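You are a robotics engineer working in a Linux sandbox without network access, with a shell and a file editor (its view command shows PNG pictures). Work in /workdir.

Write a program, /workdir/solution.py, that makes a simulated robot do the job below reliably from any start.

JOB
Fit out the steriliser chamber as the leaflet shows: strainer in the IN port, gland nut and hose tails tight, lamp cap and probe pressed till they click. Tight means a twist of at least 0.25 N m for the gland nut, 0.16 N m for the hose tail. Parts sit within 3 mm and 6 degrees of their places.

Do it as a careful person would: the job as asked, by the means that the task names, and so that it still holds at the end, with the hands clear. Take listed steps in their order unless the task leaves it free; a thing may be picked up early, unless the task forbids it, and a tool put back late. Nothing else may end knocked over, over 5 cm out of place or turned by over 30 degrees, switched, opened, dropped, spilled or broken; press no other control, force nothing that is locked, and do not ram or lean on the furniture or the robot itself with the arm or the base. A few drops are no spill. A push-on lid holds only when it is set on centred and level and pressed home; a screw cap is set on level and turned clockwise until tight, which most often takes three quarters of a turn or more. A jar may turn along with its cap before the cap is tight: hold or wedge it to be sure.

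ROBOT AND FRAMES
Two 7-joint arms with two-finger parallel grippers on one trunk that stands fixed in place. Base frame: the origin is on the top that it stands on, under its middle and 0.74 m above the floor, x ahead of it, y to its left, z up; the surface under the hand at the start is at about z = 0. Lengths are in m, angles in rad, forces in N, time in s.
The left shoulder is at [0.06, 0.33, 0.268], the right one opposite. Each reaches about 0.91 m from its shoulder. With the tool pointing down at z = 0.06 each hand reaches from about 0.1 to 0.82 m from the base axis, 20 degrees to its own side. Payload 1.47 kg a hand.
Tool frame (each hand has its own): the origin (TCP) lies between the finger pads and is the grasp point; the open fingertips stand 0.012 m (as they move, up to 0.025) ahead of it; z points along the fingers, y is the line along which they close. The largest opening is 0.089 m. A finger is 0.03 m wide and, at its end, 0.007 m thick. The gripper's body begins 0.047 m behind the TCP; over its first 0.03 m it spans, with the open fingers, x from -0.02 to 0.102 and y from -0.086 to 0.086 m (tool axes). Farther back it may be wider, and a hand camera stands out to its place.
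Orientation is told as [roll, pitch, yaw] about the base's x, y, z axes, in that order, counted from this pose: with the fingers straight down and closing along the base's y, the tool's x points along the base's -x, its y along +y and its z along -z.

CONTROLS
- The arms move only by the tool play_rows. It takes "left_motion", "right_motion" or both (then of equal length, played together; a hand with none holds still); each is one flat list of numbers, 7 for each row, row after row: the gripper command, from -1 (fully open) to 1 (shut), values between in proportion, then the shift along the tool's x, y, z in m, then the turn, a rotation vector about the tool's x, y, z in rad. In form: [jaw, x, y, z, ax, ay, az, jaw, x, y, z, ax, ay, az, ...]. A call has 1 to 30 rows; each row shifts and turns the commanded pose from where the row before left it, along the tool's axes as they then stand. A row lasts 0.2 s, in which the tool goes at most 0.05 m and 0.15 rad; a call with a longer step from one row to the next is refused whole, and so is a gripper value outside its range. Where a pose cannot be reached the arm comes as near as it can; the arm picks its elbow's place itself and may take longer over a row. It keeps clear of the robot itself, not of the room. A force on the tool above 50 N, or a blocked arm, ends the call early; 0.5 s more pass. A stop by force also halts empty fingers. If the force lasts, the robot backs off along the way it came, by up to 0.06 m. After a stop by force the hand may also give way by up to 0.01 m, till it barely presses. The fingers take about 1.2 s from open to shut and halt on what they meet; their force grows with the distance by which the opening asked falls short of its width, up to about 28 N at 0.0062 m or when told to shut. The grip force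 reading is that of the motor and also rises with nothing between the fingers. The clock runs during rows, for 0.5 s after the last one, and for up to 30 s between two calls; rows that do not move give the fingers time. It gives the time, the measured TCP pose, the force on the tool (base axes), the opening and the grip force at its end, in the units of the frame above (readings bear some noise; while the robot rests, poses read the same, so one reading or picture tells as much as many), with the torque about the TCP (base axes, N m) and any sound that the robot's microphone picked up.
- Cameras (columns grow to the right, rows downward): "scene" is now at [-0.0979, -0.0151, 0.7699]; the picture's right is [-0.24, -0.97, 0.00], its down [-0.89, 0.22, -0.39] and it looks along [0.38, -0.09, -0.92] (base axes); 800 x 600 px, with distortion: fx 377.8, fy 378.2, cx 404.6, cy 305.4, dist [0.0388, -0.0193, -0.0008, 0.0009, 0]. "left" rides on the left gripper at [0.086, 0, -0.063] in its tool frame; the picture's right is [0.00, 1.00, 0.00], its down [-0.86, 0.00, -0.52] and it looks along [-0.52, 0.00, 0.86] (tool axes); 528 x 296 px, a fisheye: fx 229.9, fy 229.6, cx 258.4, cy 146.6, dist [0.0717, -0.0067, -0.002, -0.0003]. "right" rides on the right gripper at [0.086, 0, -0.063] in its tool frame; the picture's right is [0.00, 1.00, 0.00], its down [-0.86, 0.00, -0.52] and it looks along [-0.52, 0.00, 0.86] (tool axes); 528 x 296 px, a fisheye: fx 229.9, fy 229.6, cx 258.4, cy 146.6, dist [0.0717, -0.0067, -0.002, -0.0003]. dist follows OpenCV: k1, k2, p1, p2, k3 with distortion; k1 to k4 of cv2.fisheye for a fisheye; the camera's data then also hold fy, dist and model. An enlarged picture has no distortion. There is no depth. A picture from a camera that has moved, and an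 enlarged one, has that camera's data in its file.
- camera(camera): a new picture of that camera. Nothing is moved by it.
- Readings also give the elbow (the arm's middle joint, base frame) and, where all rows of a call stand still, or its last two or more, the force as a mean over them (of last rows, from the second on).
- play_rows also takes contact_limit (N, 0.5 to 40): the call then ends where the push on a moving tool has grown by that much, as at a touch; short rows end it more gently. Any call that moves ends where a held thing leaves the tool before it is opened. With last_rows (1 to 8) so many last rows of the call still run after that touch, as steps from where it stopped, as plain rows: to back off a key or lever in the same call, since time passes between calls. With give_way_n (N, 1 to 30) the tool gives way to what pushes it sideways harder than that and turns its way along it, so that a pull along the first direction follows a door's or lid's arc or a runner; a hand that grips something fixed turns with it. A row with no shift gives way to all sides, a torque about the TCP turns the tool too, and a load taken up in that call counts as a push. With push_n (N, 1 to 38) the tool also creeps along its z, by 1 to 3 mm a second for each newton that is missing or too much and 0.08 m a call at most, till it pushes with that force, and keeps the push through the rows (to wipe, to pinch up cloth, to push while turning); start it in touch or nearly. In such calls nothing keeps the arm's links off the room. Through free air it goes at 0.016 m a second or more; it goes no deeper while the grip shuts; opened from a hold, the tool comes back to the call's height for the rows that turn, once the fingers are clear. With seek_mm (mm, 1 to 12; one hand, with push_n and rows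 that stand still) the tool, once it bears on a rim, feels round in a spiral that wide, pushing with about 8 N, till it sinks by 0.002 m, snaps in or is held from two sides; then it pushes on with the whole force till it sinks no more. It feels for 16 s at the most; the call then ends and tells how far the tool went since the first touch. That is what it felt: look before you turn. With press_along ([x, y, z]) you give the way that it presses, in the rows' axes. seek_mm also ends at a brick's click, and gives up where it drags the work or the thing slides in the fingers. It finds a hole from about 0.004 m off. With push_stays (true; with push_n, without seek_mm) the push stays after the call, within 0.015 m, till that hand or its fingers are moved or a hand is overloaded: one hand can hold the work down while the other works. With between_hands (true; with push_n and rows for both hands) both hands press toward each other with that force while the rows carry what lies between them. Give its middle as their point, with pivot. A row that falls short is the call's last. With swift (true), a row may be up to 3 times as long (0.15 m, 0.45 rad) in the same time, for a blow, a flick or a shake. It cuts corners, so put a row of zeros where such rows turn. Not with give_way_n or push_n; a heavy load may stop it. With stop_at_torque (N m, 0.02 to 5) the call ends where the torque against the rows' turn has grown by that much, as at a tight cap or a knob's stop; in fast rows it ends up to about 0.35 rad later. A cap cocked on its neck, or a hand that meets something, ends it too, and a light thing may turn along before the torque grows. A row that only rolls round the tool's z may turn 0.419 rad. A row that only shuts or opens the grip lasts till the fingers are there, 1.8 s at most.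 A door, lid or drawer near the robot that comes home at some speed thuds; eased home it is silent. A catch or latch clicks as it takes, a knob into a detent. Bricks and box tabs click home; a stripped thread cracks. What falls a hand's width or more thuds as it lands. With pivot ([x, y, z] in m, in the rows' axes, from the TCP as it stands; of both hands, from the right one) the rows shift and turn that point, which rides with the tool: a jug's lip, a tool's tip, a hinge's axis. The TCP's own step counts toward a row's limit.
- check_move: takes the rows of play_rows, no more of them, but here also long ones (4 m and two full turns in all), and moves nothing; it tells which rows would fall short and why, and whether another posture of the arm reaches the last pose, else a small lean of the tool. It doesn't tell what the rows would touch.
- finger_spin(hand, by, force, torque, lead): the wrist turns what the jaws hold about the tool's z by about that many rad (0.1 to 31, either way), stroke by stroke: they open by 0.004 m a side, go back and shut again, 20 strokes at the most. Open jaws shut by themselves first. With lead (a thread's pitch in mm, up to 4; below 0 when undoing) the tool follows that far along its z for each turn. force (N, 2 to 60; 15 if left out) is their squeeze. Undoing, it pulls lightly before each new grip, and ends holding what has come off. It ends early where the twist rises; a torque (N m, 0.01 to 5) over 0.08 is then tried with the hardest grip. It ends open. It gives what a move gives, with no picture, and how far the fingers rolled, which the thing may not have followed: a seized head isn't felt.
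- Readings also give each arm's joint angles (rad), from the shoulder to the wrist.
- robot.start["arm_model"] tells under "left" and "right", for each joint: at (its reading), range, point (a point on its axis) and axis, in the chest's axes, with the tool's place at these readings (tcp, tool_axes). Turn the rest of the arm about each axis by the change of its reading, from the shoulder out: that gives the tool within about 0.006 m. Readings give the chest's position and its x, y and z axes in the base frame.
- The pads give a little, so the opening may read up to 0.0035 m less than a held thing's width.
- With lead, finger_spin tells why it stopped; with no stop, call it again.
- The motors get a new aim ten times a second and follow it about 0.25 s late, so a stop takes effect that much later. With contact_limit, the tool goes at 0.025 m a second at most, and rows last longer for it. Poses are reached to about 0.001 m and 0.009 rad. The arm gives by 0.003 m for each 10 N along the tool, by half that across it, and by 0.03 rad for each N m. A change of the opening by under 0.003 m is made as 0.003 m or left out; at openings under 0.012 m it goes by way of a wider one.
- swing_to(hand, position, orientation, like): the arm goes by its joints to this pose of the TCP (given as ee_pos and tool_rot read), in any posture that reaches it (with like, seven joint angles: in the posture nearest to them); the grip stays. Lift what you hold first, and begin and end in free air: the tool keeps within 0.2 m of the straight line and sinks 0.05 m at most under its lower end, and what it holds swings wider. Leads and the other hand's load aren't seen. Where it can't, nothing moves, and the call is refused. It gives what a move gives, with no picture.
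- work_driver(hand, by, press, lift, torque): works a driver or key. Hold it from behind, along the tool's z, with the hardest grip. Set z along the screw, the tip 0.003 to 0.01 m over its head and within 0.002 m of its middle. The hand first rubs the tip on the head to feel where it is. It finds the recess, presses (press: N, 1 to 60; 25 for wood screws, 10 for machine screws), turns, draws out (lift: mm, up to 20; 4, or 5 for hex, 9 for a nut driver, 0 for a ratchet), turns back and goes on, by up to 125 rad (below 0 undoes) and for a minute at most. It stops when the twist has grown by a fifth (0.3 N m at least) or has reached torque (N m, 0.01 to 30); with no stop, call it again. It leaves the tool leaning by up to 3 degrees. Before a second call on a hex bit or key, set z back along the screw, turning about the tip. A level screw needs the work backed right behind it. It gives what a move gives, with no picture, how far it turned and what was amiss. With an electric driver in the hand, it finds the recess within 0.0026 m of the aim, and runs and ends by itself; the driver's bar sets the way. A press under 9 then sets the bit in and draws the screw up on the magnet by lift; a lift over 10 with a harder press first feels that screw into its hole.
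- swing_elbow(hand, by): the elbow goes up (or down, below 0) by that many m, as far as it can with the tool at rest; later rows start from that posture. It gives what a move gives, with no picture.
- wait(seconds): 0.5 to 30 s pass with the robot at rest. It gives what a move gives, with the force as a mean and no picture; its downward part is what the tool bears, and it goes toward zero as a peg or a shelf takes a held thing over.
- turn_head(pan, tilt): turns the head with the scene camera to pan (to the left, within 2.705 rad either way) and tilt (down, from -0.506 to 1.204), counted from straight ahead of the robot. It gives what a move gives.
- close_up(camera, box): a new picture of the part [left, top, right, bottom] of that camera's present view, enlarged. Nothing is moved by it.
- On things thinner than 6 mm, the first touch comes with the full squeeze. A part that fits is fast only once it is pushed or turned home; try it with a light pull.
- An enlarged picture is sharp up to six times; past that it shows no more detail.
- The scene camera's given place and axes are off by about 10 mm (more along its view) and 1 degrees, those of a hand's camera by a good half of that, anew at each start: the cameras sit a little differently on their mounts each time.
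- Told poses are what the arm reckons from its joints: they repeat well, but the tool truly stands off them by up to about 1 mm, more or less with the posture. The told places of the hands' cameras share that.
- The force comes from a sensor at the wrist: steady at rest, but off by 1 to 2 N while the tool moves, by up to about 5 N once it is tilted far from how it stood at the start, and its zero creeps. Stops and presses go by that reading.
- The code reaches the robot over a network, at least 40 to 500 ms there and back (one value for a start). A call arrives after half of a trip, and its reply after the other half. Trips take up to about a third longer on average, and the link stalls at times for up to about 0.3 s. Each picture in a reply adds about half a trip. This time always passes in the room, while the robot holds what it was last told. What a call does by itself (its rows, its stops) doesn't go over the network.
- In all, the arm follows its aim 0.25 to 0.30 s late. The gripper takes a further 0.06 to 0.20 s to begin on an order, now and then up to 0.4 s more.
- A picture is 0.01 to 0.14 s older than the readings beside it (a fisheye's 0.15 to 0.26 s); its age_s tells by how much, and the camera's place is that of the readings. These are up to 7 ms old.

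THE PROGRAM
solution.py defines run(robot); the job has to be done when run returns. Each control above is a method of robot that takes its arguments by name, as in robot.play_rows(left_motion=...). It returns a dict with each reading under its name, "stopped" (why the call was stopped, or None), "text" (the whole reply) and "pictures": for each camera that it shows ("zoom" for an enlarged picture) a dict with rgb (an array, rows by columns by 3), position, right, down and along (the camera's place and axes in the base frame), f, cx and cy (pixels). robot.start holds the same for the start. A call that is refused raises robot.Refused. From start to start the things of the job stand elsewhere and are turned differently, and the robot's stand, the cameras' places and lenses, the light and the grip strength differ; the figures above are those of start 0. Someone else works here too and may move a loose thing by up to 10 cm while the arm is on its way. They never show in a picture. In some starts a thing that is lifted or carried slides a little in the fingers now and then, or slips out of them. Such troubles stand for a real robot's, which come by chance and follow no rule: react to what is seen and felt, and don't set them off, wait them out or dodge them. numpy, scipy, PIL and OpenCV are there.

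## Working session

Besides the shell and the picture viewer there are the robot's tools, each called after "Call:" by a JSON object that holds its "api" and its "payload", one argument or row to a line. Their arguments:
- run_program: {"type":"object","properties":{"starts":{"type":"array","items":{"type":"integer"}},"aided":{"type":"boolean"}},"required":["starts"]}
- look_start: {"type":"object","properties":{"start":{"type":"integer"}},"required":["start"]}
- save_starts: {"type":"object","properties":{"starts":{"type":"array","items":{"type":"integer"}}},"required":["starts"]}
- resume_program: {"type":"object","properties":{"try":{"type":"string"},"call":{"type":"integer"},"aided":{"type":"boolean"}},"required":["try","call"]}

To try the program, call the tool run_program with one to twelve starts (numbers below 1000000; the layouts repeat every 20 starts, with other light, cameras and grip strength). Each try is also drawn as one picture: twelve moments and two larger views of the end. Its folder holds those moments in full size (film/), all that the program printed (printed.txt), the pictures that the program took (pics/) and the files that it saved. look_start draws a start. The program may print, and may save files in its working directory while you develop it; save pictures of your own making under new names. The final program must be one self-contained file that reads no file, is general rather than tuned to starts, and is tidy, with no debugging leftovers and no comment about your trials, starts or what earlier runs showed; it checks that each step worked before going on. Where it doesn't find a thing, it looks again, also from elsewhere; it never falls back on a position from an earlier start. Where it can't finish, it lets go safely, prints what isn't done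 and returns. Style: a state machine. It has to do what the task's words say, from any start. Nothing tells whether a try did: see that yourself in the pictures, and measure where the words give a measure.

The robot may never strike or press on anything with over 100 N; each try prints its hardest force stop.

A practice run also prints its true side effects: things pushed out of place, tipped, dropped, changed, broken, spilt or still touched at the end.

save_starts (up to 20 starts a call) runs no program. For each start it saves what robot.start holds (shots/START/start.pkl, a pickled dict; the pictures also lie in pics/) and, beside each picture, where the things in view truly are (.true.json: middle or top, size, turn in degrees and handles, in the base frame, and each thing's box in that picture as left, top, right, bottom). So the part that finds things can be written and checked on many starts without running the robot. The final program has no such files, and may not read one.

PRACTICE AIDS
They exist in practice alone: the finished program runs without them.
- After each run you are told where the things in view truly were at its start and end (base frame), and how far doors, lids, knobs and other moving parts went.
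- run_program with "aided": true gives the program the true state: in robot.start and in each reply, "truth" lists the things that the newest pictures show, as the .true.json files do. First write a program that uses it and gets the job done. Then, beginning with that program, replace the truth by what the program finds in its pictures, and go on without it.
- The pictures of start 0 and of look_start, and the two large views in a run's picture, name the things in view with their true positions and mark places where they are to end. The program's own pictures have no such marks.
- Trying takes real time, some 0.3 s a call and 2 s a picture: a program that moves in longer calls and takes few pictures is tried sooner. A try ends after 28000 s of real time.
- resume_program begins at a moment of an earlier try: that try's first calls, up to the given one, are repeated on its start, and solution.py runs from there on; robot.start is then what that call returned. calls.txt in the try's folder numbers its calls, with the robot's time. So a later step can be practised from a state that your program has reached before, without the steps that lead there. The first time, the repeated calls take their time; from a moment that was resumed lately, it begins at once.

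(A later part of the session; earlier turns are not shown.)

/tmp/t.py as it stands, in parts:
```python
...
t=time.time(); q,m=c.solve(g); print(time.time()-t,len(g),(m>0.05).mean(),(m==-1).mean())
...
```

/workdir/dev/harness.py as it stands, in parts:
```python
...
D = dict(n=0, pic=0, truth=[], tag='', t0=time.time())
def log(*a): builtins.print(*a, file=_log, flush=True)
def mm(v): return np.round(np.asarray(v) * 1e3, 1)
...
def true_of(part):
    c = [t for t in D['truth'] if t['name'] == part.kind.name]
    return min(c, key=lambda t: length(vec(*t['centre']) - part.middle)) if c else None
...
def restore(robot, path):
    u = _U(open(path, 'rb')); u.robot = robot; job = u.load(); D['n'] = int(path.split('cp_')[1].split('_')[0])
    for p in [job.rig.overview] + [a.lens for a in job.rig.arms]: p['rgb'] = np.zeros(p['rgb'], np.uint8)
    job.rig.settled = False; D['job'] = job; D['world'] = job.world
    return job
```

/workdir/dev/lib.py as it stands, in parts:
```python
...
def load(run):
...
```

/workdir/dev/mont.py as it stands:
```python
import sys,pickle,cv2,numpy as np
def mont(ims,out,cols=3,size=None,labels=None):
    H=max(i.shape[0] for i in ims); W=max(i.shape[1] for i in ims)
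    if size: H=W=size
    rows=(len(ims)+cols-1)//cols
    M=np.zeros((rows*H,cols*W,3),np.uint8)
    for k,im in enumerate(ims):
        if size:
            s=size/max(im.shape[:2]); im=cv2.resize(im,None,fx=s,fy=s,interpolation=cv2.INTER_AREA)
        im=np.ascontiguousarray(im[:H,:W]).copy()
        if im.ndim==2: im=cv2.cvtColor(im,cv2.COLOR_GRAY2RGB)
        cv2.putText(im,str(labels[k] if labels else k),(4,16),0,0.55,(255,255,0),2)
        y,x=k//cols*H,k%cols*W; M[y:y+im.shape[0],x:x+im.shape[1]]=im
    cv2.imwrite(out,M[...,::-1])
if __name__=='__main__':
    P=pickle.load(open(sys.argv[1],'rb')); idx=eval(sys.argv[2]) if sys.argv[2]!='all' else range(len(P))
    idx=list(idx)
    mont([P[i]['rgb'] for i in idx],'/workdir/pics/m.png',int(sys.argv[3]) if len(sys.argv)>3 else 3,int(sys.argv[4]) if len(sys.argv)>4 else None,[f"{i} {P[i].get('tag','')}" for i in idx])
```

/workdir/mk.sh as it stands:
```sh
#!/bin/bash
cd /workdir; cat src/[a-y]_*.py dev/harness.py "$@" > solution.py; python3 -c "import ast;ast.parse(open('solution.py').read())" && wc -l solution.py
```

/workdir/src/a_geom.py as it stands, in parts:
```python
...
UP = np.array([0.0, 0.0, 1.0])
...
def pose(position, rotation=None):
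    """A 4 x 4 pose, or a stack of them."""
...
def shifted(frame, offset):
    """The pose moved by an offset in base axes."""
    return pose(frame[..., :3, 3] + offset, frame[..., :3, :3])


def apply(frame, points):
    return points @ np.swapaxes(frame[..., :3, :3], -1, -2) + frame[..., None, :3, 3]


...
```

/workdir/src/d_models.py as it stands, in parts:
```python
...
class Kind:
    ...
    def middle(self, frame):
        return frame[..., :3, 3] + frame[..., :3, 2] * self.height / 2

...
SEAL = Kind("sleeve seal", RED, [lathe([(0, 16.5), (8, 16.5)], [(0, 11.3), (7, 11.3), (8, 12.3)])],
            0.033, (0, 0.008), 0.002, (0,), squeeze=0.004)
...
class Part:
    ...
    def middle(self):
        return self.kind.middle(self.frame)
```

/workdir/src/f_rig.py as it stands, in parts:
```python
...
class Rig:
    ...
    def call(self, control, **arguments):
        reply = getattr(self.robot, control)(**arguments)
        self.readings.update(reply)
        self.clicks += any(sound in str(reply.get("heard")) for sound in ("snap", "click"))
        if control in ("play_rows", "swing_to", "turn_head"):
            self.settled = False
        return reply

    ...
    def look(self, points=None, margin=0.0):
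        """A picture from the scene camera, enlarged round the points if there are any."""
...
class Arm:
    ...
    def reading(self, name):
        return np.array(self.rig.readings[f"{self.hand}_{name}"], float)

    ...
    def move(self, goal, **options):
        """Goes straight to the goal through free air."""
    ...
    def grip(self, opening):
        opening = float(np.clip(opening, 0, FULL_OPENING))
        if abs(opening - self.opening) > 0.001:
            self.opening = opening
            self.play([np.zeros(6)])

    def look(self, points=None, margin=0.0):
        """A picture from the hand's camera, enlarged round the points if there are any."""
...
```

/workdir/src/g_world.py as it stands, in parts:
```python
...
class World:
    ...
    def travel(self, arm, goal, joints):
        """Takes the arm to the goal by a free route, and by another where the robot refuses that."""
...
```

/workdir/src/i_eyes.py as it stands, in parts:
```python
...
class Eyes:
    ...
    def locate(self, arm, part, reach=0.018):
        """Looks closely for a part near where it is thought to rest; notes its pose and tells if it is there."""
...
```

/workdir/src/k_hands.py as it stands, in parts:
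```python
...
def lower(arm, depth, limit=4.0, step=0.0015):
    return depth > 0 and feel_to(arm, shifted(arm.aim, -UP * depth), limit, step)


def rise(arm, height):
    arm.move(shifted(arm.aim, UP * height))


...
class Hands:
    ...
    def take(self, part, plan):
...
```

```bash
cd /workdir && cat dev/harness.py dev/none.py lg.sh lg2.sh dev/lib.py dev/show.py dev/truthw.py
```

```text
# ================================================================ DEV HARNESS
import os, sys, time, pickle, builtins, traceback, json as _json
np.set_printoptions(precision=4, suppress=True, linewidth=200)
exec(open('/workdir/dev/truthw.py').read(), globals())
_log = open('log.txt', 'w'); _pics = open('pics.pkl', 'wb')
D = dict(n=0, pic=0, truth=[], tag='', t0=time.time())
def log(*a): builtins.print(*a, file=_log, flush=True)
def mm(v): return np.round(np.asarray(v) * 1e3, 1)
_call = Rig.call
def call(self, control, **k):
    try: r = _call(self, control, **k)
    except Exception as e:
        D['n'] += 1; log('  #', D['n'], control, 'REFUSED', e); raise
    D['n'] += 1
    if r.get('truth') and control in ('camera', 'close_up'): D['truth'] = r['truth']
    h = k.get('hand') or ('left' if 'left_motion' in k else 'right' if 'right_motion' in k else None)
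    extra = [l for l in r['text'].split('\n') if not l.startswith(('left_', 'right_', 'chest', 'head', 'time'))]
    extra = ' | '.join(extra).replace("; the commanded pose now lies on the row's line, as far along as the tool got", '').replace('the force on the tool changed by as much as was asked', 'TOUCH')
    opts = {a: b for a, b in k.items() if not a.endswith('motion') and a not in ('hand', 'position', 'orientation', 'like')}
    if h and control != 'check_move':
        rows = np.reshape(k.get(h + '_motion', []), (-1, 7))
        log('  #', D['n'], r.get('time'), control[:5], h[0], (len(rows), mm(rows[:, 1:4].sum(0)).tolist(), rows[:, 4:].sum(0).round(2).tolist()) if len(rows) else '', opts or '',
            'p', mm(r[h + '_ee_pos']).tolist(), r[h + '_tool_rot'], 'F', r[h + '_contact_force'], 'T', r[h + '_wrist_torque'], 'w', r[h + '_grip_width'], r[h + '_finger_force'], extra)
    elif control not in ('wait', 'close_up', 'camera'): log('  #', D['n'], control, opts or '', extra[:200])
    if control in ('camera', 'close_up'):
        p = dict(next(iter(r['pictures'].values()))); p['jpg'] = cv2.imencode('.png', p.pop('rgb'))[1]
        arm = {a.hand: a for a in self.arms}.get(k['camera'])
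        w = D.get('world')
        p.update(cam=k['camera'], tag=D['tag'] + ':' + '>'.join(f.name for f in traceback.extract_stack()[-6:-2] if f.name not in('look','picture','wrapped')), truth=r.get('truth'), n=D['n'],
                 state={a: b for a, b in self.readings.items() if a not in ('pictures', 'text', 'truth', 'arm_model')},
                 correction=(arm or self).calibration.correction, white=(arm or self).calibration.white, chamber=arm and arm.chamber, hold=arm and arm.part and arm.hold, held=arm and arm.part and arm.part.kind.name,
                 parts=w and [(q.kind.name, q.frame, q.fitted) for q in w.parts], block=w and w.block)
        pickle.dump(p, _pics); _pics.flush(); log('  # pic', D['pic'], 'call', D['n'], p['tag']); D['pic'] += 1
    return r
Rig.call = call
def traced(cls, name, after=None):
    f = getattr(cls, name)
    def wrapped(*a, **k):
        t = time.process_time(); out = f(*a, **k)
        if after: after(out, *a, **k)
        return out
    setattr(cls, name, wrapped)
def true_of(part):
    c = [t for t in D['truth'] if t['name'] == part.kind.name]
    return min(c, key=lambda t: length(vec(*t['centre']) - part.middle)) if c else None
_rec = recognise
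def recognise(*a):
    s = _rec(*a); D['last'] = s.score; return s
def tinfo(t): return t and (t['tilt'], t['foot_top_z'])
def _loc(out, eyes, arm, part, *a, **k):
    t = true_of(part)
    log('LOCATE', part.kind.name, out, round(D['last'], 2), mm(part.middle), 'err', t and mm(part.middle - t['centre']), tinfo(t), np.degrees(attitude(part.frame)).round())
traced(Eyes, 'locate', _loc)
traced(Eyes, 'calibrate', lambda out, eyes, arm: log('CAL', arm.hand, round(out, 2), mm(arm.calibration.correction[:3, 3]), rotvec_of(arm.calibration.correction[:3, :3]), mm(arm.chamber[:3, 3]), round(yaw_of(arm.chamber), 4), arm.calibration.white.round(2)))
def _meas(out, eyes, arm, step):
    f = arm.tool @ arm.hold; t = true_of(Part(arm.part.kind, f))
    log('MEASURE', step.kind.name, round(D['share'], 2), 'mouth-nom', mm(out - apply(arm.chamber, vec(*step.place, step.entry)[None])[0]), 'foot-mouth', mm(f[:3, 3] - out), 'axis', f[:2, 2].round(3),
        'est-true', t and (mm(Part(arm.part.kind, f).middle - t['centre']), t['tilt']))
traced(Eyes, 'measure', _meas)
def _insp(out, eyes, arm, step):
    t = true_of(Part(step.kind, seat_of(step, arm.chamber)))
    log('INSPECT', step.kind.name, round(D['share'], 2), out is not None and mm((out - seat_of(step, arm.chamber))[:3, 3]), 'true', t and (t['centre'], round(1e3 * (t['centre'][2] - step.kind.height / 2 - step.home), 1), t['tilt']))
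traced(Eyes, 'inspect', _insp)
traced(Hands, 'screw', lambda *a: log('SCREWED', a[3].name, np.round(D['turned'], 2)))
traced(Hands, 'press', lambda *a: log('PRESSED', a[3].name, mm(D['pressed'][0]), D['pressed'][1]))
traced(Hands, 'insert', lambda out, h, arm, step, deep: log('INSERTED', step.name, mm((arm.tool @ arm.hold)[:3, 3] - out * [1, 1, 0])))
traced(Planner, 'plan', lambda p, planner, part, step=None: log('PLAN', part.kind.name, *((p.arm.hand, 'tilt', round(math.atan2(p.grasp[2, 0], -p.grasp[2, 2]), 2), 'cost', round(p.cost, 1), 'fits', p.target.fits, 'take', mm(p.take.tool[:3, 3]), 'put', mm(p.put.tool[:3, 3])) if p else ['NONE'])))
_assign = Scout.assign
def assign(sightings, parts):
    c = _assign(sightings, parts); D['chosen'] = c
    log('ASSIGN', ' '.join(f"{p.kind.name.split()[-1]}:" + (f"{c[p].score:.2f}@{c[p].middle[0]*1e3:.0f},{c[p].middle[1]*1e3:.0f}" if p in c else '--') for p in parts)); return c
Scout.assign = staticmethod(assign)
traced(Scout, 'find_boxes', lambda o, s, v: log('BOXES', s.world.block is not None and (mm(s.world.block[:2, 3]), round(math.degrees(yaw_of(s.world.block)))), [mm(b.frame[:2, 3]) for b in s.world.scenery], 'leaflet', mm(s.world.leaflet[:2, 3]), 'chamber', mm(s.world.chamber[:2, 3])))
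def print(*a): log('PRINT', *a); builtins.print(*a)
def _state(name):
    f = getattr(Job, name)
    def wrapped(job):
        D['world'] = job.world; D['job'] = job; D['tag'] = name if job.index is None else job.part.kind.name.split()[-1]
        if name in ('choose', 'check', 'screw', 'press', 'insert', 'find_parts', 'take'): checkpoint(job, name)
        log('STATE', name, D['tag'], 'call', D['n'], 'time', job.rig.readings.get('time'), 'real', round(time.time() - D['t0']))
        return f(job)
    setattr(Job, name, wrapped)
for _s in State:
    if _s is not State.DONE: _state(_s.name.lower())
class _P(pickle.Pickler):
    def persistent_id(s, o):
        if o is D['job'].rig.robot: return 'robot'
        if isinstance(o, Kind): return 'k' + o.name
        if isinstance(o, type) and globals().get(o.__name__) is o: return 'c' + o.__name__
class _U(pickle.Unpickler):
    def persistent_load(s, i): return s.robot if i == 'robot' else KINDS[i[1:]] if i[0] == 'k' else globals()[i[1:]]
def checkpoint(job, name):
    rig = job.rig; keep = rig.readings, rig.overview, [a.lens for a in rig.arms]
    small = lambda p: p and {**p, 'rgb': np.broadcast_to(np.uint8(0), p['rgb'].shape).shape}
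    rig.readings = {k: v for k, v in rig.readings.items() if k not in ('pictures', 'truth')}; rig.overview = small(rig.overview)
    for a in rig.arms: a.lens = small(a.lens)
    with open(f'cp_{D["n"]}_{name}.pkl', 'wb') as f: _P(f).dump(job)
    rig.readings, rig.overview = keep[:2]
    for a, l in zip(rig.arms, keep[2]): a.lens = l
def restore(robot, path):
    u = _U(open(path, 'rb')); u.robot = robot; job = u.load(); D['n'] = int(path.split('cp_')[1].split('_')[0])
    for p in [job.rig.overview] + [a.lens for a in job.rig.arms]: p['rgb'] = np.zeros(p['rgb'], np.uint8)
    job.rig.settled = False; D['job'] = job; D['world'] = job.world
    return job

#!/bin/bash
# lg.sh run from-pattern [n]
sed -n "/$2/,\$p" /workdir/runs/$1/log.txt | grep -v "# pic\|check_move" | sed -e "s/\(left\|right\) joints allow a turn about the tool's z of: \[[^]]*\]//" -e 's/play_ //' -e "s/'contact_limit'/cl/" -e 's/array//g' -e 's/, /,/g' -e 's/  */ /g' | cut -c1-${4:-300} | head -${3:-60}
#!/bin/bash
# terse: only selected lines between patterns
sed -n "/$2/,/$3/p" /workdir/runs/$1/log.txt | grep -v "# pic\|check_move\|^window\|swing" | sed -e "s/\(left\|right\) joints allow a turn about the tool's z of: \[[^]]*\]//" -e 's/play_ //' -e "s/'contact_limit'/cl/" -e 's/array//g' -e 's/, /,/g' -e 's/  */ /g' -e "s/'size': [^]]*],//" -e 's/stopped in row/stop/' -e 's/([lr][a-z]* hand)//' -e 's/(1,\[0.0,0.0,0.0\],\[0.0,0.0,0.0\])/grip/' -e 's/,\[-\?0.0,-\?0.0,-\?0.0\])/)/' | cut -c1-${4:-230}
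import glob,sys,os,pickle,time
_src=''.join(open(f).read() for f in sorted(glob.glob('/workdir/src/[a-y]_*.py')))
exec(compile(_src,'SRC','exec'),globals())
sys.path.insert(0,'/workdir/dev')
from mont import mont
np.set_printoptions(precision=4,suppress=True,linewidth=200)
def overlay(view,items,k=1.0,crop=None,gamma=1.0,spacing=0.0015):
    im=(255*(view.rgb/255.)**gamma).astype(np.uint8); o=np.zeros(2)
    if crop is not None:
        c=[int(max(0,x)) for x in crop]; im=im[c[1]:c[3],c[0]:c[2]]; o=np.array(c[:2])
    im=cv2.resize(im,None,fx=k,fy=k,interpolation=cv2.INTER_CUBIC)
    for n,(solids,frame) in enumerate(items):
        ol=Outline(view,solids,inverse(view.frame)@frame,spacing)
        for u in (ol.pixels-o+0.5)*k-0.5: cv2.circle(im,(int(u[0]*16),int(u[1]*16)),10,[(255,0,255),(0,255,0),(255,255,0)][n%3],-1,cv2.LINE_AA,4)
    return im
def rpy2R(r): return Rotation.from_euler('xyz',r).as_matrix()@FINGERS_DOWN
def sharp(view,solids,frame,spacing=0.001):
    ol=Outline(view,solids,inverse(view.frame)@frame,spacing)
    if len(ol.points)<2: return 0,0
    t=sample(view.tensor(),ol.pixels[None])[0]; al=(t[:,1:]*ol.doubled).sum(1)
    return (np.maximum(t[:,0]+al,0)**0.25*np.clip(al/(t[:,0]+1),0,1)).sum(),len(t)
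def scan(build,D,keys,sight,span=1.5,step=0.25,verbose=True):
    # sight: list of (view, frame); build(D)-> solids
    for k in keys:
        base=build(D); mod=build({**D,k:D[k]+0.3})
        sig=lambda s: np.r_[s.frame.ravel(),s.half,*( [s.outside.ravel(),s.bore.ravel()] if isinstance(s,Round) else [])]
        idx=[i for i,(a,b) in enumerate(zip(base,mod)) if np.abs(sig(a)-sig(b)).max()>1e-7]
        vals=D[k]+np.arange(-span,span+1e-6,step); sc=[]
        for v in vals:
            S=build({**D,k:v}); tot=n=0
            for view,F in sight:
                old=view.blockers; view.blockers=old+placed([s for i,s in enumerate(S) if i not in idx],F)
                a,b=sharp(view,[S[i] for i in idx],F); tot+=a; n+=b; view.blockers=old
            sc.append(tot/max(n,1))
        sc=np.array(sc); i=sc.argmax(); best=vals[i]
        if 0<i<len(sc)-1: best+=step*0.5*(sc[i-1]-sc[i+1])/(sc[i-1]-2*sc[i]+sc[i+1])
        if verbose: print(k,round(D[k],2),'->',round(best,2),'contrast',round(sc.max()/np.median(sc),3),flush=True)
        D[k]=round(float(best),2)
    return D
exec(open('/workdir/dev/truthw.py').read(),globals())
def load(run):
    out=[]
    with open(f'/workdir/runs/{run}/pics.pkl','rb') as f:
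        while True:
            try: p=pickle.load(f)
            except EOFError: break
            if isinstance(p,list): return p
            p['rgb']=cv2.imdecode(p.pop('jpg'),1); out.append(p)
    return out
def view_of(p,correction=None):
    c=p.get('correction') if correction is None else correction
    c=Calibration(np.eye(4) if c is None else c, p['white'] if p.get('white') is not None else np.zeros(3))
    if p['cam']=='scene': return View(p,told_pose(p),c)
    h=p['cam']; tool=pose(p['state'][h+'_ee_pos'],(told_pose(p)@inverse(CAMERA_MOUNT))[:3,:3])
    v=View(p,tool@CAMERA_MOUNT,c); v.tool=tool; w=p['state'][h+'_grip_width']
    v.blockers=placed(finger_solids(w)+hand_solids(w)[:4],v.tool)
    return v
def recal(P):
    SP=vec(.02,.02,.2,.005,.005,.008,.01,.01,.01)
    for h in HANDS:
        cal=[p for p in P if p['cam']==h and 'calibrate' in p['tag']]; rest=[p for p in P if p['cam']==h and 'calibrate' not in p['tag']]
        if not rest: continue
        c=rest[0]['correction']; ch=rest[0]['chamber']; x=np.r_[ch[:2,3],0,c[:3,3],rotvec_of(c[:3,:3])]; pr=np.r_[x[:3],np.zeros(6)]; S=[]
        for k,p in enumerate(cal):
            v=view_of(p,c); w=p['state'][h+'_grip_width']
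            if k%2: v.blockers=v.blockers[6:]; S.append((v,finger_solids(w),lambda x:inverse(CAMERA_MOUNT@nudge(x[3:]))))
            else: S.append((v,CHAMBER,lambda x,t=v.told:inverse(t@nudge(x[3:]))@standing(x)))
        x,s=refine(S,x,SP,[0.003,0.002,0.001,0.0008],prior=pr)
        for p in rest: p['correction']=nudge(x[3:]); p['chamber']=standing(x)
    return P
def crop_overlay(v,kind,F,k=2,extra=0.012,spacing=0.002):
    pts=axis_points(kind,F); u=v.project(pts).mean(0); r=(kind.height/2+extra)*v.focal[0]/length(pts.mean(0)-v.eye)
    return overlay(v,[(kind.solids,F)],400/(2*r),[u[0]-r,u[1]-r,u[0]+r,u[1]+r],0.6,spacing)
from lib import *
# show.py cols size run:tagsubstr-or-indices ...
ims=[];labs=[]
for a in sys.argv[3:]:
    r,sel=a.split(':',1); P=load(r)
    idx=eval(sel) if sel[0] in '[r' and sel[:3] in('ran',) or sel[0]=='[' else [i for i,p in enumerate(P) if all(s in p['tag'] for s in sel.split(','))]
    for i in idx: ims.append((255*(P[i]['rgb']/255.)**0.75).astype(np.uint8)); labs.append(f"{r.split('start')[1]}/{i%len(P)} {P[i]['tag'].split(':')[0]} {P[i]['tag'].split('>')[-1][:8]}")
mont(ims,'/workdir/pics/m.png',int(sys.argv[1]),int(sys.argv[2]),labs); print(len(ims))
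import json as _json
KINDS={k.name:k for k in (SLEEVE,SEAL,NUT,LAMP,CAP,STRAINER,TAIL,PROBE)}
def truth_frame(t):
    k=KINDS[t['name']]; c=vec(*t['centre']); yaw=math.radians(t['yaw']); tilt=math.radians(t['tilt'])
    if k is PROBE:
        axis=vec(-math.cos(yaw)*math.sin(tilt),-math.sin(yaw)*math.sin(tilt),abs(math.cos(tilt)))
    else: axis=vec(math.cos(yaw)*math.sin(tilt),math.sin(yaw)*math.sin(tilt),math.cos(tilt))
    if t['tilt']>80 and t['tilt']<100 and c[2]<0.03: return k.resting([c[0],c[1],0],LEVEL,math.atan2(axis[1],axis[0]))
    if t['tilt']<3 and abs(c[2]-k.height/2)<0.002: return pose(c*[1,1,0])
    return pose(c-axis*k.height/2,about_z(math.atan2(axis[1],axis[0]))@about_y(math.acos(axis[2]))@about_z(np.pi))
def layout(st):
    T={}
    for c in('scene','left','right'):
        d=_json.load(open(f'/workdir/shots/{st}/pics/000_{c}.true.json'))
        for t in d if isinstance(d,list) else d.get('things',d): T[(t['name'],*t['centre'][:2])]=t
    return list(T.values())
def fill(world,T):
    free=list(world.parts)
    for t in T:
        n=t['name']; c=t['centre']; yaw=math.radians(t['yaw'])
        if n in KINDS:
            p=[p for p in free if p.kind.name==n][0]; free.remove(p); p.frame=truth_frame(t)
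        elif n=='leaflet': world.scenery+=placed(LEAFLET,standing([c[0],c[1],yaw+np.pi/2]))
        elif n=='lamp block': world.block=standing([c[0],c[1],yaw])
        elif n=='parts box': world.scenery+=placed([box((-75, 75), (-65, 65), (0, 115))],standing([c[0],c[1],yaw]))
        else: world.scenery+=[lathe([(0,35),(28,35)],at=(c[0]*1e3,c[1]*1e3))]
```

Call:
{"api": "run_program", "payload": {
  "starts": [0,1],
  "aided": true
}}

```text
start 0: the program ran to its end; ended at 1536 s after 659 calls; force stops 0; side effects: none; picture: runs/022_start0/film.png
truly, at the start (base frame, m): quartz sleeve middle [0.315, 0.234, 0.056], turned -81.0 degrees; sleeve seal middle [0.164, 0.012, 0.004], turned -90.0 degrees; purple lamp middle [0.324, 0.18, 0.065], turned -81.0 degrees; inlet strainer middle [0.093, 0.019, 0.016], turned 146.0 degrees; gland nut middle [0.183, -0.458, 0.011], turned 147.0 degrees; lamp cap middle [0.29, -0.334, 0.016], turned 112.0 degrees; hose tail middle [0.334, -0.213, 0.016], turned -102.0 degrees; hose tail middle [0.192, -0.082, 0.016], turned -137.0 degrees; temperature probe middle [0.417, 0.341, 0.01], turned 9.0 degrees; leaflet middle [0.536, -0.012, 0.133], turned -90.0 degrees; lamp block middle [0.327, 0.16, 0.014], turned -81.0 degrees
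truly, at the end (base frame, m): quartz sleeve middle [0.32, -0.071, 0.068], turned -156.0 degrees; sleeve seal middle [0.143, 0.035, 0.004], turned -168.0 degrees; purple lamp middle [0.324, 0.18, 0.065], turned -81.0 degrees; inlet strainer middle [0.093, 0.019, 0.016], turned 146.0 degrees; gland nut middle [0.183, -0.458, 0.011], turned 147.0 degrees; lamp cap middle [0.29, -0.334, 0.016], turned 112.0 degrees; hose tail middle [0.334, -0.213, 0.016], turned -102.0 degrees; hose tail middle [0.192, -0.082, 0.016], turned -137.0 degrees; temperature probe middle [0.417, 0.341, 0.01], turned 9.0 degrees; parts box middle [0.58, -0.53, 0.058], turned -96.0 degrees
TAKE: the sleeve seal is not in the hand
TAKE: the sleeve seal is not in the hand
TAKE: the sleeve seal is not in the hand
TAKE: the sleeve seal is not in the hand
TAKE: the sleeve seal is not in the hand
TAKE: the sleeve seal is not in the hand
TAKE: the sleeve seal is not in the hand
TAKE: the sleeve seal is not in the hand
TAKE: the sleeve seal is not in the hand
TAKE: the sleeve seal is not in the hand
TAKE: the sleeve seal is not in the hand
TAKE: the sleeve seal is not in the hand
TAKE: the sleeve seal is not in the hand
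TAKE: the sleeve seal is not in the hand
TAKE: the sleeve seal is not in the hand
Not done: seal over the sleeve; gland nut tight; lamp in the sleeve; lamp cap clicked on; strainer in the IN port; hose tail tight on IN; hose tail tight on OUT; probe clicked in

start 1: the program ran to its end; ended at 1451 s after 675 calls; force stops 0; side effects: none; picture: runs/022_start1/film.png
truly, at the start (base frame, m): quartz sleeve middle [0.375, 0.306, 0.056], turned -107.0 degrees; sleeve seal middle [0.199, -0.053, 0.004], turned -15.0 degrees; purple lamp middle [0.359, 0.254, 0.065], turned -107.0 degrees; inlet strainer middle [0.216, 0.127, 0.016], turned 122.0 degrees; gland nut middle [0.38, -0.275, 0.011], turned -50.0 degrees; lamp cap middle [0.442, -0.189, 0.016], turned 148.0 degrees; hose tail middle [0.079, -0.086, 0.016], turned -119.0 degrees; hose tail middle [0.315, -0.36, 0.016], turned -166.0 degrees; temperature probe middle [0.218, 0.01, 0.01], turned 10.0 degrees; lamp block middle [0.353, 0.235, 0.014], turned -107.0 degrees; leaflet middle [0.598, 0.039, 0.133], turned -87.0 degrees
truly, at the end (base frame, m): quartz sleeve middle [0.37, -0.02, 0.068], turned 178.0 degrees; sleeve seal middle [0.372, -0.019, 0.117], turned 50.0 degrees; purple lamp middle [0.359, 0.254, 0.065], turned -107.0 degrees; inlet strainer middle [0.216, 0.127, 0.016], turned 122.0 degrees; gland nut middle [0.38, -0.275, 0.011], turned -50.0 degrees; lamp cap middle [0.442, -0.189, 0.016], turned 148.0 degrees; hose tail middle [0.079, -0.086, 0.016], turned -119.0 degrees; hose tail middle [0.315, -0.36, 0.016], turned -166.0 degrees; temperature probe middle [0.218, 0.01, 0.01], turned 10.0 degrees
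TAKE: the sleeve seal is not in the hand
TAKE: the sleeve seal is not in the hand
TAKE: the sleeve seal is not in the hand
TAKE: the sleeve seal is not in the hand
TAKE: the sleeve seal is not in the hand
TAKE: the sleeve seal is not in the hand
TAKE: the sleeve seal is not in the hand
TAKE: the sleeve seal is not in the hand
TAKE: the sleeve seal is not in the hand
TAKE: the sleeve seal is not in the hand
TAKE: the sleeve seal is not in the hand
TAKE: the sleeve seal is not in the hand
TAKE: the sleeve seal is not in the hand
TAKE: the sleeve seal is not in the hand
INSERT: the sleeve seal is not in the hand
Not done: seal over the sleeve; gland nut tight; lamp in the sleeve; lamp cap clicked on; strainer in the IN port; hose tail tight on IN; hose tail tight on OUT; probe clicked in
```

```bash
cd /workdir && grep -v "^  #" runs/022_start0/log.txt | cut -c1-220 | head -50; grep -v "^  #" runs/022_start1/log.txt | cut -c1-220 | head -40
```

```text
STATE look_round sleeve call 0 time 0.0 real 0
BOXES (array([326.2, 160.9]), 99) [array([ 584.6, -532.8])] leaflet [538.5  -9.6] chamber [320.6 -70.2]
STATE calibrate sleeve call 5 time 10.1 real 27
CAL left 0.45 [ -1.5   6.4 -13.6] [-0.0033  0.0015 -0.0065] [320.9 -69.4   0. ] 0.0022 [0.18 0.01 5.37]
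CAL right 0.47 [-4.  -0.7  1.4] [ 0.0015 -0.0087 -0.0076] [320.1 -70.2   0. ] 0.0001 [-0.05  0.03  5.46]
STATE find_parts sleeve call 33 time 59.5 real 144
BOXES (array([327.7, 161. ]), 99) [array([ 582.6, -531.4])] leaflet [538.5 -13. ] chamber [320.1 -70.2]
ASSIGN sleeve:0.68@315,235 seal:0.95@164,12 nut:0.86@183,-458 lamp:0.75@322,180 cap:0.92@290,-335 strainer:-- tail:0.35@192,-83 tail:0.34@334,-214 probe:0.63@417,342
ASSIGN sleeve:0.68@315,235 seal:0.95@164,12 nut:0.86@183,-458 lamp:0.75@322,180 cap:0.92@290,-335 strainer:0.48@94,17 tail:0.38@-45,-43 tail:0.36@194,-85 probe:0.63@417,342
STATE choose sleeve call 49 time 101.5 real 275
PLAN hose tail NONE
PLAN quartz sleeve left tilt -0.2 cost 1.7 fits True take [315. 235. 121.] put [320.2 -69.9 133. ]
STATE take sleeve call 49 time 101.5 real 292
LOCATE quartz sleeve True 0.46 [315.2 235.1  56. ] err [0.2 1.1 0. ] (0, [0.006, 0.106]) [0. 0.]
LOCATE purple lamp True 0.44 [324.7 180.4  65.5] err [0.7 0.4 0.5] (0, [0.006, 0.125]) [0. 0.]
STATE insert sleeve call 59 time 148.5 real 366
MEASURE quartz sleeve 0.28 mouth-nom [-0.1 -0.1 -0.1] foot-mouth [-0.3  0.3 13.8] axis [ 0.003 -0.005] est-true (array([0.7, 0.7, 0.7]), 0)
INSERTED quartz sleeve in the neck [-0.5 -0.5 18.4]
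STATE check sleeve call 68 time 168.0 real 417
INSPECT quartz sleeve 0.45 [-0.1  0.3 -0.7] true ([0.32, -0.071, 0.068], np.float64(0.0), 0)
STATE choose seal call 71 time 170.9 real 424
PLAN sleeve seal left tilt 0.0 cost 1.1 fits True take [164.3  12.1  26.4] put [320.1 -70.2 138.4]
STATE take seal call 71 time 170.9 real 425
LOCATE sleeve seal True 0.76 [165.1  12.8   4. ] err [1.1 0.8 0. ] (0, [0.0, 0.008]) [0. 0.]
LOCATE inlet strainer True 0.53 [93.5 19.1 16. ] err [0.5 0.1 0. ] (0, [0.0, 0.032]) [0. 0.]
PRINT TAKE: the sleeve seal is not in the hand
STATE recover seal call 87 time 195.2 real 474
STATE find_parts seal call 90 time 200.7 real 485
BOXES (array([327.8, 161. ]), 99) [array([ 582.6, -531.4])] leaflet [538.5 -13. ] chamber [320.1 -70.2]
ASSIGN seal:0.95@161,16 nut:0.86@183,-458 lamp:0.75@322,180 cap:0.91@290,-335 strainer:-- tail:0.35@192,-83 tail:0.35@334,-214 probe:0.64@417,342
ASSIGN seal:0.95@161,16 nut:0.86@183,-458 lamp:0.75@322,180 cap:0.91@290,-335 strainer:0.44@93,18 tail:0.45@-42,-43 tail:0.35@334,-214 probe:0.64@417,342
ASSIGN seal:0.95@161,16 nut:0.86@183,-458 lamp:0.75@322,180 cap:0.91@290,-335 strainer:0.44@93,18 tail:0.55@334,-214 tail:0.45@-42,-43 probe:0.64@417,342
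STATE choose seal call 112 time 260.7 real 653
PLAN sleeve seal right tilt 0.0 cost 1.1 fits True take [161.5  15.5  26.4] put [320.1 -70.2 138.4]
STATE take seal call 112 time 260.7 real 654
LOCATE sleeve seal True 0.79 [161.7  15.1   4. ] err [-0.3  0.1  0. ] (0, [0.0, 0.008]) [0. 0.]
LOCATE inlet strainer True 0.54 [92.5 18.6 16. ] err [-0.5 -0.4  0. ] (0, [0.0, 0.032]) [0. 0.]
PRINT TAKE: the sleeve seal is not in the hand
STATE recover seal call 127 time 294.4 real 707
STATE find_parts seal call 130 time 300.1 real 716
BOXES (array([327.8, 161. ]), 99) [array([ 582.7, -531.4])] leaflet [538.5 -13. ] chamber [320.1 -70.2]
ASSIGN seal:0.95@143,48 nut:0.87@183,-458 lamp:0.75@322,180 cap:0.91@290,-335 strainer:-- tail:0.36@192,-83 tail:0.33@334,-214 probe:0.63@416,342
ASSIGN seal:0.95@143,48 nut:0.87@183,-458 lamp:0.75@322,180 cap:0.91@290,-335 strainer:0.80@94,18 tail:0.39@193,-84 tail:0.33@334,-214 probe:0.63@416,342
ASSIGN seal:0.95@143,48 nut:0.87@183,-458 lamp:0.75@322,180 cap:0.91@290,-335 strainer:0.80@94,18 tail:0.54@334,-214 tail:0.39@193,-84 probe:0.63@416,342
STATE choose seal call 152 time 355.5 real 885
PLAN sleeve seal right tilt 0.0 cost 1.2 fits True take [142.6  48.   26.4] put [320.1 -70.2 138.4]
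STATE take seal call 152 time 355.5 real 885
LOCATE sleeve seal True 0.81 [142.9  47.8   4. ] err [-0.1 -0.2  0. ] (180, [0.0, 0.008]) [0. 0.]
LOCATE inlet strainer True 0.6 [92.8 19.3 16. ] err [-0.2  0.3  0. ] (0, [0.0, 0.032]) [0. 0.]
PRINT TAKE: the sleeve seal is not in the hand
STATE look_round sleeve call 0 time 0.0 real 0
BOXES (array([ 704.3, -554.7]), 85) [array([ 650.9, -502.2])] leaflet [621.5  40.6] chamber [378.3 -28.6]
STATE calibrate sleeve call 5 time 9.6 real 26
CAL left 0.48 [ 2.8  3.7 16.1] [-0.0069  0.0054 -0.0026] [370.1 -19.9   0. ] -0.0004 [0.11 0.   5.39]
CAL right 0.48 [  1.1   0.1 -10.3] [-0.0045 -0.0007 -0.0046] [369.7 -19.6   0. ] -0.0026 [0.06 0.01 5.53]
STATE find_parts sleeve call 34 time 55.4 real 134
BOXES (array([354.3, 236.2]), 73) [array([ 630.2, -480.5])] leaflet [600.9  41.4] chamber [369.7 -19.6]
ASSIGN sleeve:0.67@376,307 seal:0.96@198,-52 nut:0.89@382,-274 lamp:0.75@358,254 cap:0.89@442,-189 strainer:0.86@217,128 tail:0.46@316,-360 tail:0.17@77,-85 probe:0.57@218,11
ASSIGN sleeve:0.67@376,307 seal:0.96@198,-52 nut:0.89@382,-274 lamp:0.75@358,254 cap:0.89@442,-189 strainer:0.86@217,128 tail:0.50@78,-86 tail:0.46@316,-360 probe:0.57@218,11
STATE choose sleeve call 51 time 96.4 real 263
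PLAN hose tail right tilt -1.57 cost 4.2 fits False take [ 89.  -76.   34.4] put [ 250.7 -510.8   34.4]
STATE take sleeve call 51 time 96.4 real 273
LOCATE hose tail True 0.49 [ 78.7 -85.3  16. ] err [-0.3  0.7  0. ] (90, [0.0, 0.032]) [  90. -120.]
STATE choose sleeve call 55 time 114.8 real 304
PLAN quartz sleeve left tilt 0.0 cost 1.6 fits True take [375.6 307.4 120.4] put [369.7 -19.6 132.4]
STATE take sleeve call 55 time 114.8 real 306
LOCATE quartz sleeve True 0.59 [374.6 306.4  56. ] err [-0.4  0.4  0. ] (0, [0.006, 0.106]) [0. 0.]
LOCATE purple lamp True 0.62 [353.7 248.7  65.5] err [-5.3 -5.3  0.5] (0, [0.006, 0.125]) [0. 0.]
STATE insert sleeve call 66 time 138.6 real 349
MEASURE quartz sleeve 0.32 mouth-nom [-0.2  0.4  0.3] foot-mouth [-0.4  0.  14.1] axis [0.001 0.002] est-true (array([-0.4,  0.6,  0.4]), 0)
INSERTED quartz sleeve in the neck [ 0.3  0.1 18.4]
STATE check sleeve call 76 time 156.0 real 399
INSPECT quartz sleeve 0.57 [-0.3  0.2  0.4] true ([0.37, -0.02, 0.068], np.float64(0.0), 0)
STATE choose seal call 79 time 158.8 real 405
PLAN sleeve seal left tilt 0.0 cost 1.1 fits True take [198.2 -52.   26.4] put [369.7 -19.6 138.4]
STATE take seal call 79 time 158.8 real 405
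LOCATE sleeve seal True 0.82 [198.6 -52.2   4. ] err [-0.4  0.8  0. ] (0, [0.0, 0.008]) [0. 0.]
LOCATE temperature probe True 0.53 [218.3  10.3   9.5] err [ 0.3  0.3 -0.5] (90, [0.0, 0.019]) [  90. -172.]
PRINT TAKE: the sleeve seal is not in the hand
STATE recover seal call 95 time 180.5 real 450
STATE find_parts seal call 98 time 185.4 real 460
BOXES (array([354.4, 236.3]), 73) [array([ 630.2, -480.5])] leaflet [600.9  41.4] chamber [369.7 -19.6]
ASSIGN seal:0.95@197,-52 nut:0.89@381,-274 lamp:0.74@358,254 cap:0.89@441,-189 strainer:0.86@217,128 tail:0.45@316,-359 tail:0.18@77,-85 probe:0.56@218,11
ASSIGN seal:0.95@197,-52 nut:0.89@381,-274 lamp:0.74@358,254 cap:0.89@441,-189 strainer:0.86@217,128 tail:0.51@78,-85 tail:0.45@316,-359 probe:0.56@218,11
STATE choose seal call 118 time 232.6 real 589
PLAN sleeve seal right tilt 0.0 cost 1.2 fits True take [197.2 -51.7  26.4] put [369.7 -19.6 138.4]
STATE take seal call 118 time 232.6 real 590
LOCATE sleeve seal True 0.8 [198.1 -51.9   4. ] err [0.1 0.1 0. ] (0, [0.0, 0.008]) [0. 0.]
LOCATE temperature probe True 0.58 [219.1  10.7   9.5] err [ 1.1  0.7 -0.5] (90, [0.0, 0.019]) [  90. -170.]
PRINT TAKE: the sleeve seal is not in the hand
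```

```bash
cd /workdir && ./lg.sh 022_start0 "STATE take seal" 24 210; grep "pic.*holds" runs/022_start0/log.txt | head -3; grep -c "pic.*holds" runs/022_start1/log.txt; grep "LOCATE sleeve seal\|MEASURE sleeve seal" runs/022_start1/log.txt | cut -c1-120
```

```text
STATE take seal call 71 time 170.9 real 425
 # 72 173.1 l (1,[0.0,0.0,0.0],[0.0,0.0,0.0]) p [320.4,-69.8,172.7] [0.0,-0.197,1.051] F [0.3,-0.1,0.0] T [0.01,0.04,0.0] w 0.0528 0.0 
 # 73 175.0 swing l p [163.5,12.3,141.7] [0.002,-0.002,0.785] F [0.1,-0.3,0.1] T [0.05,0.02,0.01] w 0.0528 0.1 
 # 75 176.5 l (2,[0.0,0.0,40.0],[0.0,0.0,0.0]) p [164.7,11.4,101.1] [0.004,-0.002,0.785] F [0.4,-0.2,0.0] T [0.03,0.05,0.01] w 0.0528 0.0 
LOCATE sleeve seal True 0.76 [165.1 12.8 4. ] err [1.1 0.8 0. ] (0,[0.0,0.008]) [0. 0.]
LOCATE inlet strainer True 0.53 [93.5 19.1 16. ] err [0.5 0.1 0. ] (0,[0.0,0.032]) [0. 0.]
 # 79 179.8 l (1,[-1.1,-0.1,-0.0],[0.0,0.0,-0.0]) p [165.4,12.8,101.5] [0.002,-0.002,0.785] F [0.3,-0.1,0.2] T [0.01,0.03,0.01] w 0.0528 0.1 
 # 80 185.8 l (26,[0.0,0.0,75.0],[0.0,0.0,0.0]) {cl: 4.0} p [164.6,12.2,26.5] [0.002,-0.002,0.785] F [0.2,-0.3,0.3] T [0.05,0.02,0.02] w 0.0528 0.1 
 # 81 187.4 l (1,[0.0,0.0,0.0],[0.0,0.0,0.0]) p [165.4,12.3,26.3] [0.002,-0.002,0.785] F [0.0,-0.3,0.2] T [0.05,-0.01,0.02] w 0.0408 0.1 
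 # 82 189.4 l (9,[0.0,0.0,6.0],[0.0,0.0,0.0]) {cl: 2.5} p [165.4,12.2,23.8] [0.002,-0.002,0.785] F [0.2,0.2,0.6] T [0.02,0.02,0.01] w 0.0408 0.1 | stopped in row 6 (left hand): TOUCH
 # 83 190.4 l (1,[0.0,0.0,-1.2],[0.0,0.0,0.0]) p [165.3,12.5,24.8] [0.002,-0.002,0.785] F [0.5,-0.1,0.1] T [0.03,0.07,0.01] w 0.0408 0.0 
 # 84 191.8 l (1,[0.0,0.0,0.0],[0.0,0.0,0.0]) p [165.4,12.5,25.0] [0.002,-0.002,0.785] F [0.4,0.1,0.8] T [0.01,0.04,0.01] w 0.0296 1.4 
 # 85 194.0 l (7,[0.0,0.0,-76.4],[0.0,0.0,0.0]) p [164.6,13.0,101.2] [0.002,-0.002,0.785] F [0.4,0.0,0.0] T [0.0,0.04,0.01] w 0.0288 0.1 
PRINT TAKE: the sleeve seal is not in the hand
STATE recover seal call 87 time 195.2 real 474
 # 89 197.3 l (1,[0.0,0.0,0.0],[0.0,0.0,0.0]) p [164.6,12.9,102.0] [0.002,-0.002,0.785] F [0.1,0.1,0.0] T [0.01,0.01,0.01] w 0.0368 0.0 
 # 90 200.7 l (13,[0.0,0.0,-60.0],[0.0,0.0,0.0]) {cl: 10} p [165.0,12.5,161.5] [0.002,-0.002,0.785] F [0.2,-0.1,0.2] T [0.02,0.04,0.01] w 0.0368 0.1 
STATE find_parts seal call 90 time 200.7 real 485
 # 91 203.0 swing l p [414.9,293.3,238.2] [0.009,0.0,2.491] F [0.3,-0.1,0.1] T [0.03,0.05,0.0] w 0.0368 0.0 
 # 92 206.1 swing l p [240.0,641.9,317.6] [0.0,-0.004,-2.096] F [0.3,0.0,0.3] T [0.0,0.05,0.0] w 0.0368 0.1 
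BOXES (([327.8,161. ]),99) [([ 582.6,-531.4])] leaflet [538.5 -13. ] chamber [320.1 -70.2]
ASSIGN seal:0.95@161,16 nut:0.86@183,-458 lamp:0.75@322,180 cap:0.91@290,-335 strainer:-- tail:0.35@192,-83 tail:0.35@334,-214 probe:0.64@417,342
 # 107 247.4 swing r p [311.9,-152.2,194.0] [0.0,-0.3,2.616] F [0.4,0.2,-0.5] T [0.0,0.07,0.0] w 0.0099 0.0 
ASSIGN seal:0.95@161,16 nut:0.86@183,-458 lamp:0.75@322,180 cap:0.91@290,-335 strainer:0.44@93,18 tail:0.45@-42,-43 tail:0.35@334,-214 probe:0.64@417,342
  # pic 31 call 87 seal:take>make_sure>holds
  # pic 32 call 88 seal:recover>free_the_hands>holds
  # pic 50 call 127 seal:take>make_sure>holds
31
LOCATE sleeve seal True 0.82 [198.6 -52.2   4. ] err [-0.4  0.8  0. ] (0, [0.0, 0.008]) [0. 0.]
LOCATE sleeve seal True 0.8 [198.1 -51.9   4. ] err [0.1 0.1 0. ] (0, [0.0, 0.008]) [0. 0.]
LOCATE sleeve seal True 0.77 [199.5 -53.9   4. ] err [0.5 0.1 0. ] (0, [0.0, 0.008]) [0. 0.]
LOCATE sleeve seal True 0.77 [199.4 -55.6   4. ] err [0.4 0.4 0. ] (0, [0.0, 0.008]) [0. 0.]
LOCATE sleeve seal True 0.79 [198. -59.   4.] err [0. 1. 0.] (0, [0.0, 0.008]) [0. 0.]
LOCATE sleeve seal True 0.78 [194.8 -59.7   4. ] err [-0.2  0.3  0. ] (0, [0.0, 0.008]) [0. 0.]
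LOCATE sleeve seal True 0.78 [194.  -60.4   4. ] err [ 0.  -0.4  0. ] (0, [0.0, 0.008]) [0. 0.]
LOCATE sleeve seal True 0.82 [193.7 -59.4   4. ] err [-0.3  0.6  0. ] (0, [0.0, 0.008]) [0. 0.]
LOCATE sleeve seal True 0.83 [194.2 -58.4   4. ] err [0.2 0.6 0. ] (0, [0.0, 0.008]) [0. 0.]
LOCATE sleeve seal True 0.82 [192.7 -58.7   4. ] err [-0.3  0.3 -0. ] (0, [0.0, 0.008]) [0. 0.]
LOCATE sleeve seal True 0.83 [192.9 -58.6   4. ] err [-0.1  0.4  0. ] (0, [0.0, 0.008]) [0. 0.]
LOCATE sleeve seal True 0.82 [191.7 -56.4   4. ] err [-0.3  0.6 -0. ] (0, [0.0, 0.008]) [0. 0.]
LOCATE sleeve seal True 0.84 [191.8 -56.1   4. ] err [ 0.8 -0.1 -0. ] (0, [0.0, 0.008]) [0. 0.]
LOCATE sleeve seal True 0.82 [192.5 -88.4   4. ] err [-0.5  0.6  0. ] (180, [0.0, 0.008]) [0. 0.]
LOCATE sleeve seal True 0.82 [190.9 -89.2   4. ] err [-2.1 -0.2  0. ] (180, [0.0, 0.008]) [0. 0.]
```

```bash
cd /workdir && cat > dev/s1.py <<'E'
from lib import *
ims=[];labs=[]
for r in sys.argv[1:]:
    P=load(r)
    idx=[i for i,p in enumerate(P) if 'holds' in p['tag']]
    for i in (idx[:4]+idx[-4:]):
        p=P[i]; t=[t for t in p['truth'] if t['name']=='sleeve seal']
        ims.append((255*(p['rgb']/255.)**0.75).astype(np.uint8)); labs.append(f"{i} {t and t[0]['centre'][2]}")
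mont(ims,'/workdir/pics/m.png',4,260,labs)
E
cd dev && python3 s1.py 022_start0 022_start1
```

```text
(no output)
```

View /workdir/pics/m.png

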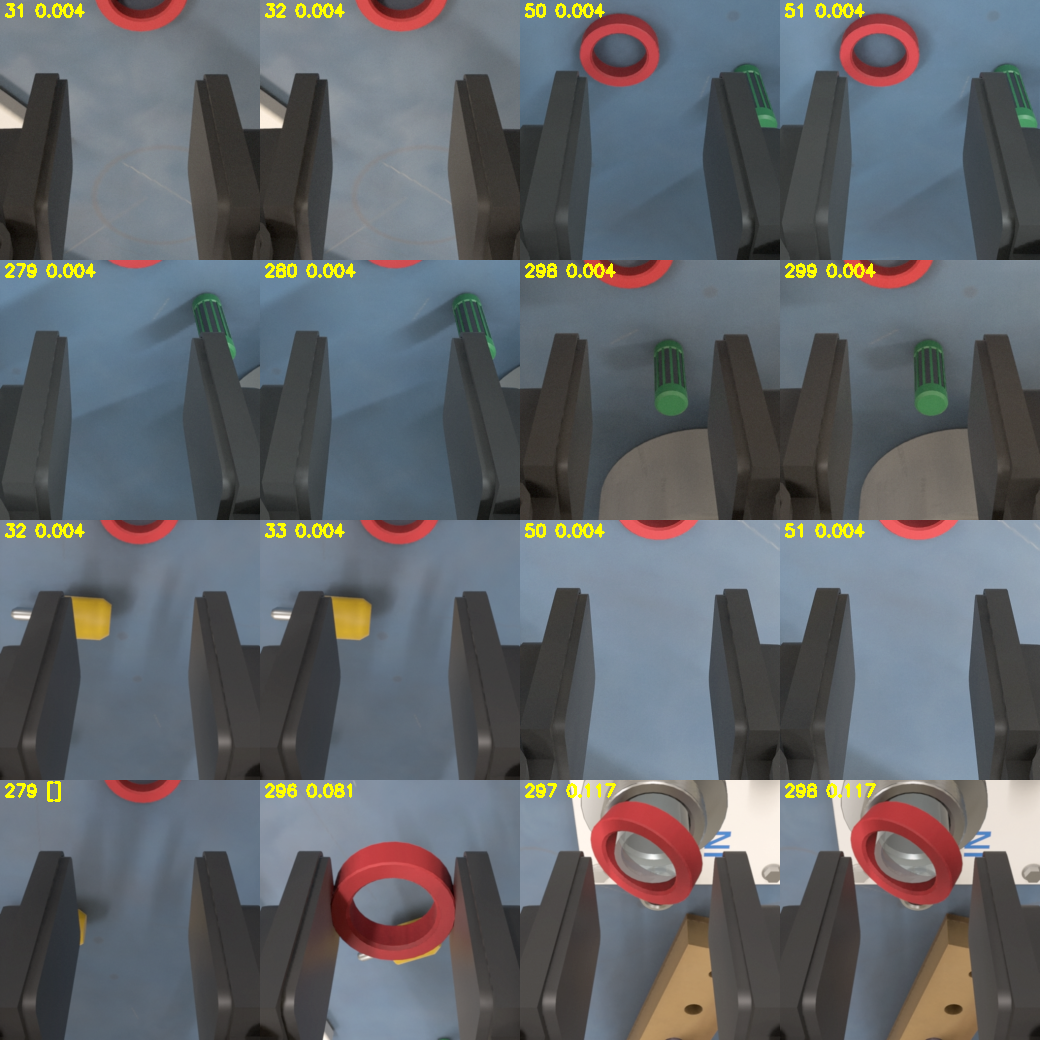

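```bash
cd /workdir && ls runs/022_start0/ | head -20 | tr '\n' ' '; sed -n 68,74p runs/022_start0/calls.txt | cut -c1-150; cat > dev/x1.py <<'E'
def run(robot):
    job = restore(robot, '/workdir/runs/022_start0/cp_71_take.pkl')
    part, plan = job.moving, job.plan; arm = plan.arm
    def seen(tag):
        D['tag'] = tag
        arm.look(apply(arm.aim, UP[None] * 0.022), 0.032)
        t = true_of(Part(SEAL, pose(arm.tool[:3, 3])))
        log('SEEN', tag, 'tool', mm(arm.tool[:3, 3]), 'w', arm.width, arm.reading('finger_force'), t and (t['centre'], t['tilt'], t['foot_top_z'], t.get('size')))
    for squeeze in (4, 2, 6, 9, 13):
        arm.grip(plan.opening)
        job.world.travel(arm, plan.take.above, plan.take.joints)
        ok = job.eyes.locate(arm, part, 0.04)
        tool = pose([*part.middle[:2], plan.take.tool[2, 3]], plan.take.tool[:3, :3])
        arm.move(shifted(tool, UP * 0.06)); arm.move(shifted(tool, UP * 0.01)); arm.move(tool)
        arm.grip(0.041)
        lower(arm, 0.006, 2.5, 0.0007); rise(arm, 0.0012)
        arm.grip(0.033 - squeeze / 1000)
        seen(f'{squeeze} grip')
        arm.move(shifted(arm.aim, UP * 0.004), step=0.001); seen(f'{squeeze} up4')
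        arm.move(shifted(arm.aim, UP * 0.008), step=0.002); seen(f'{squeeze} up12')
        job.rig.call('wait', seconds=5); seen(f'{squeeze} wait')
        lower(arm, 0.012, 2.5)
        arm.grip(0.045)
        rise(arm, 0.05)
E
./mk.sh dev/x1.py
```

```text
calls.txt cp_112_choose.pkl cp_112_take.pkl cp_130_find_parts.pkl cp_152_choose.pkl cp_152_take.pkl cp_170_find_parts.pkl cp_192_choose.pkl cp_192_take.pkl cp_210_find_parts.pkl cp_232_choose.pkl cp_232_take.pkl cp_250_find_parts.pkl cp_272_choose.pkl cp_272_take.pkl cp_290_find_parts.pkl cp_312_choose.pkl cp_312_take.pkl cp_332_find_parts.pkl cp_33_find_parts.pkl 68 168.0 s play_rows
69 169.6 s play_rows
70 170.9 s wait
71 171.2 s close_up
72 173.1 s play_rows
73 175.0 s swing_to
74 175.3 s check_move
2294 solution.py
```

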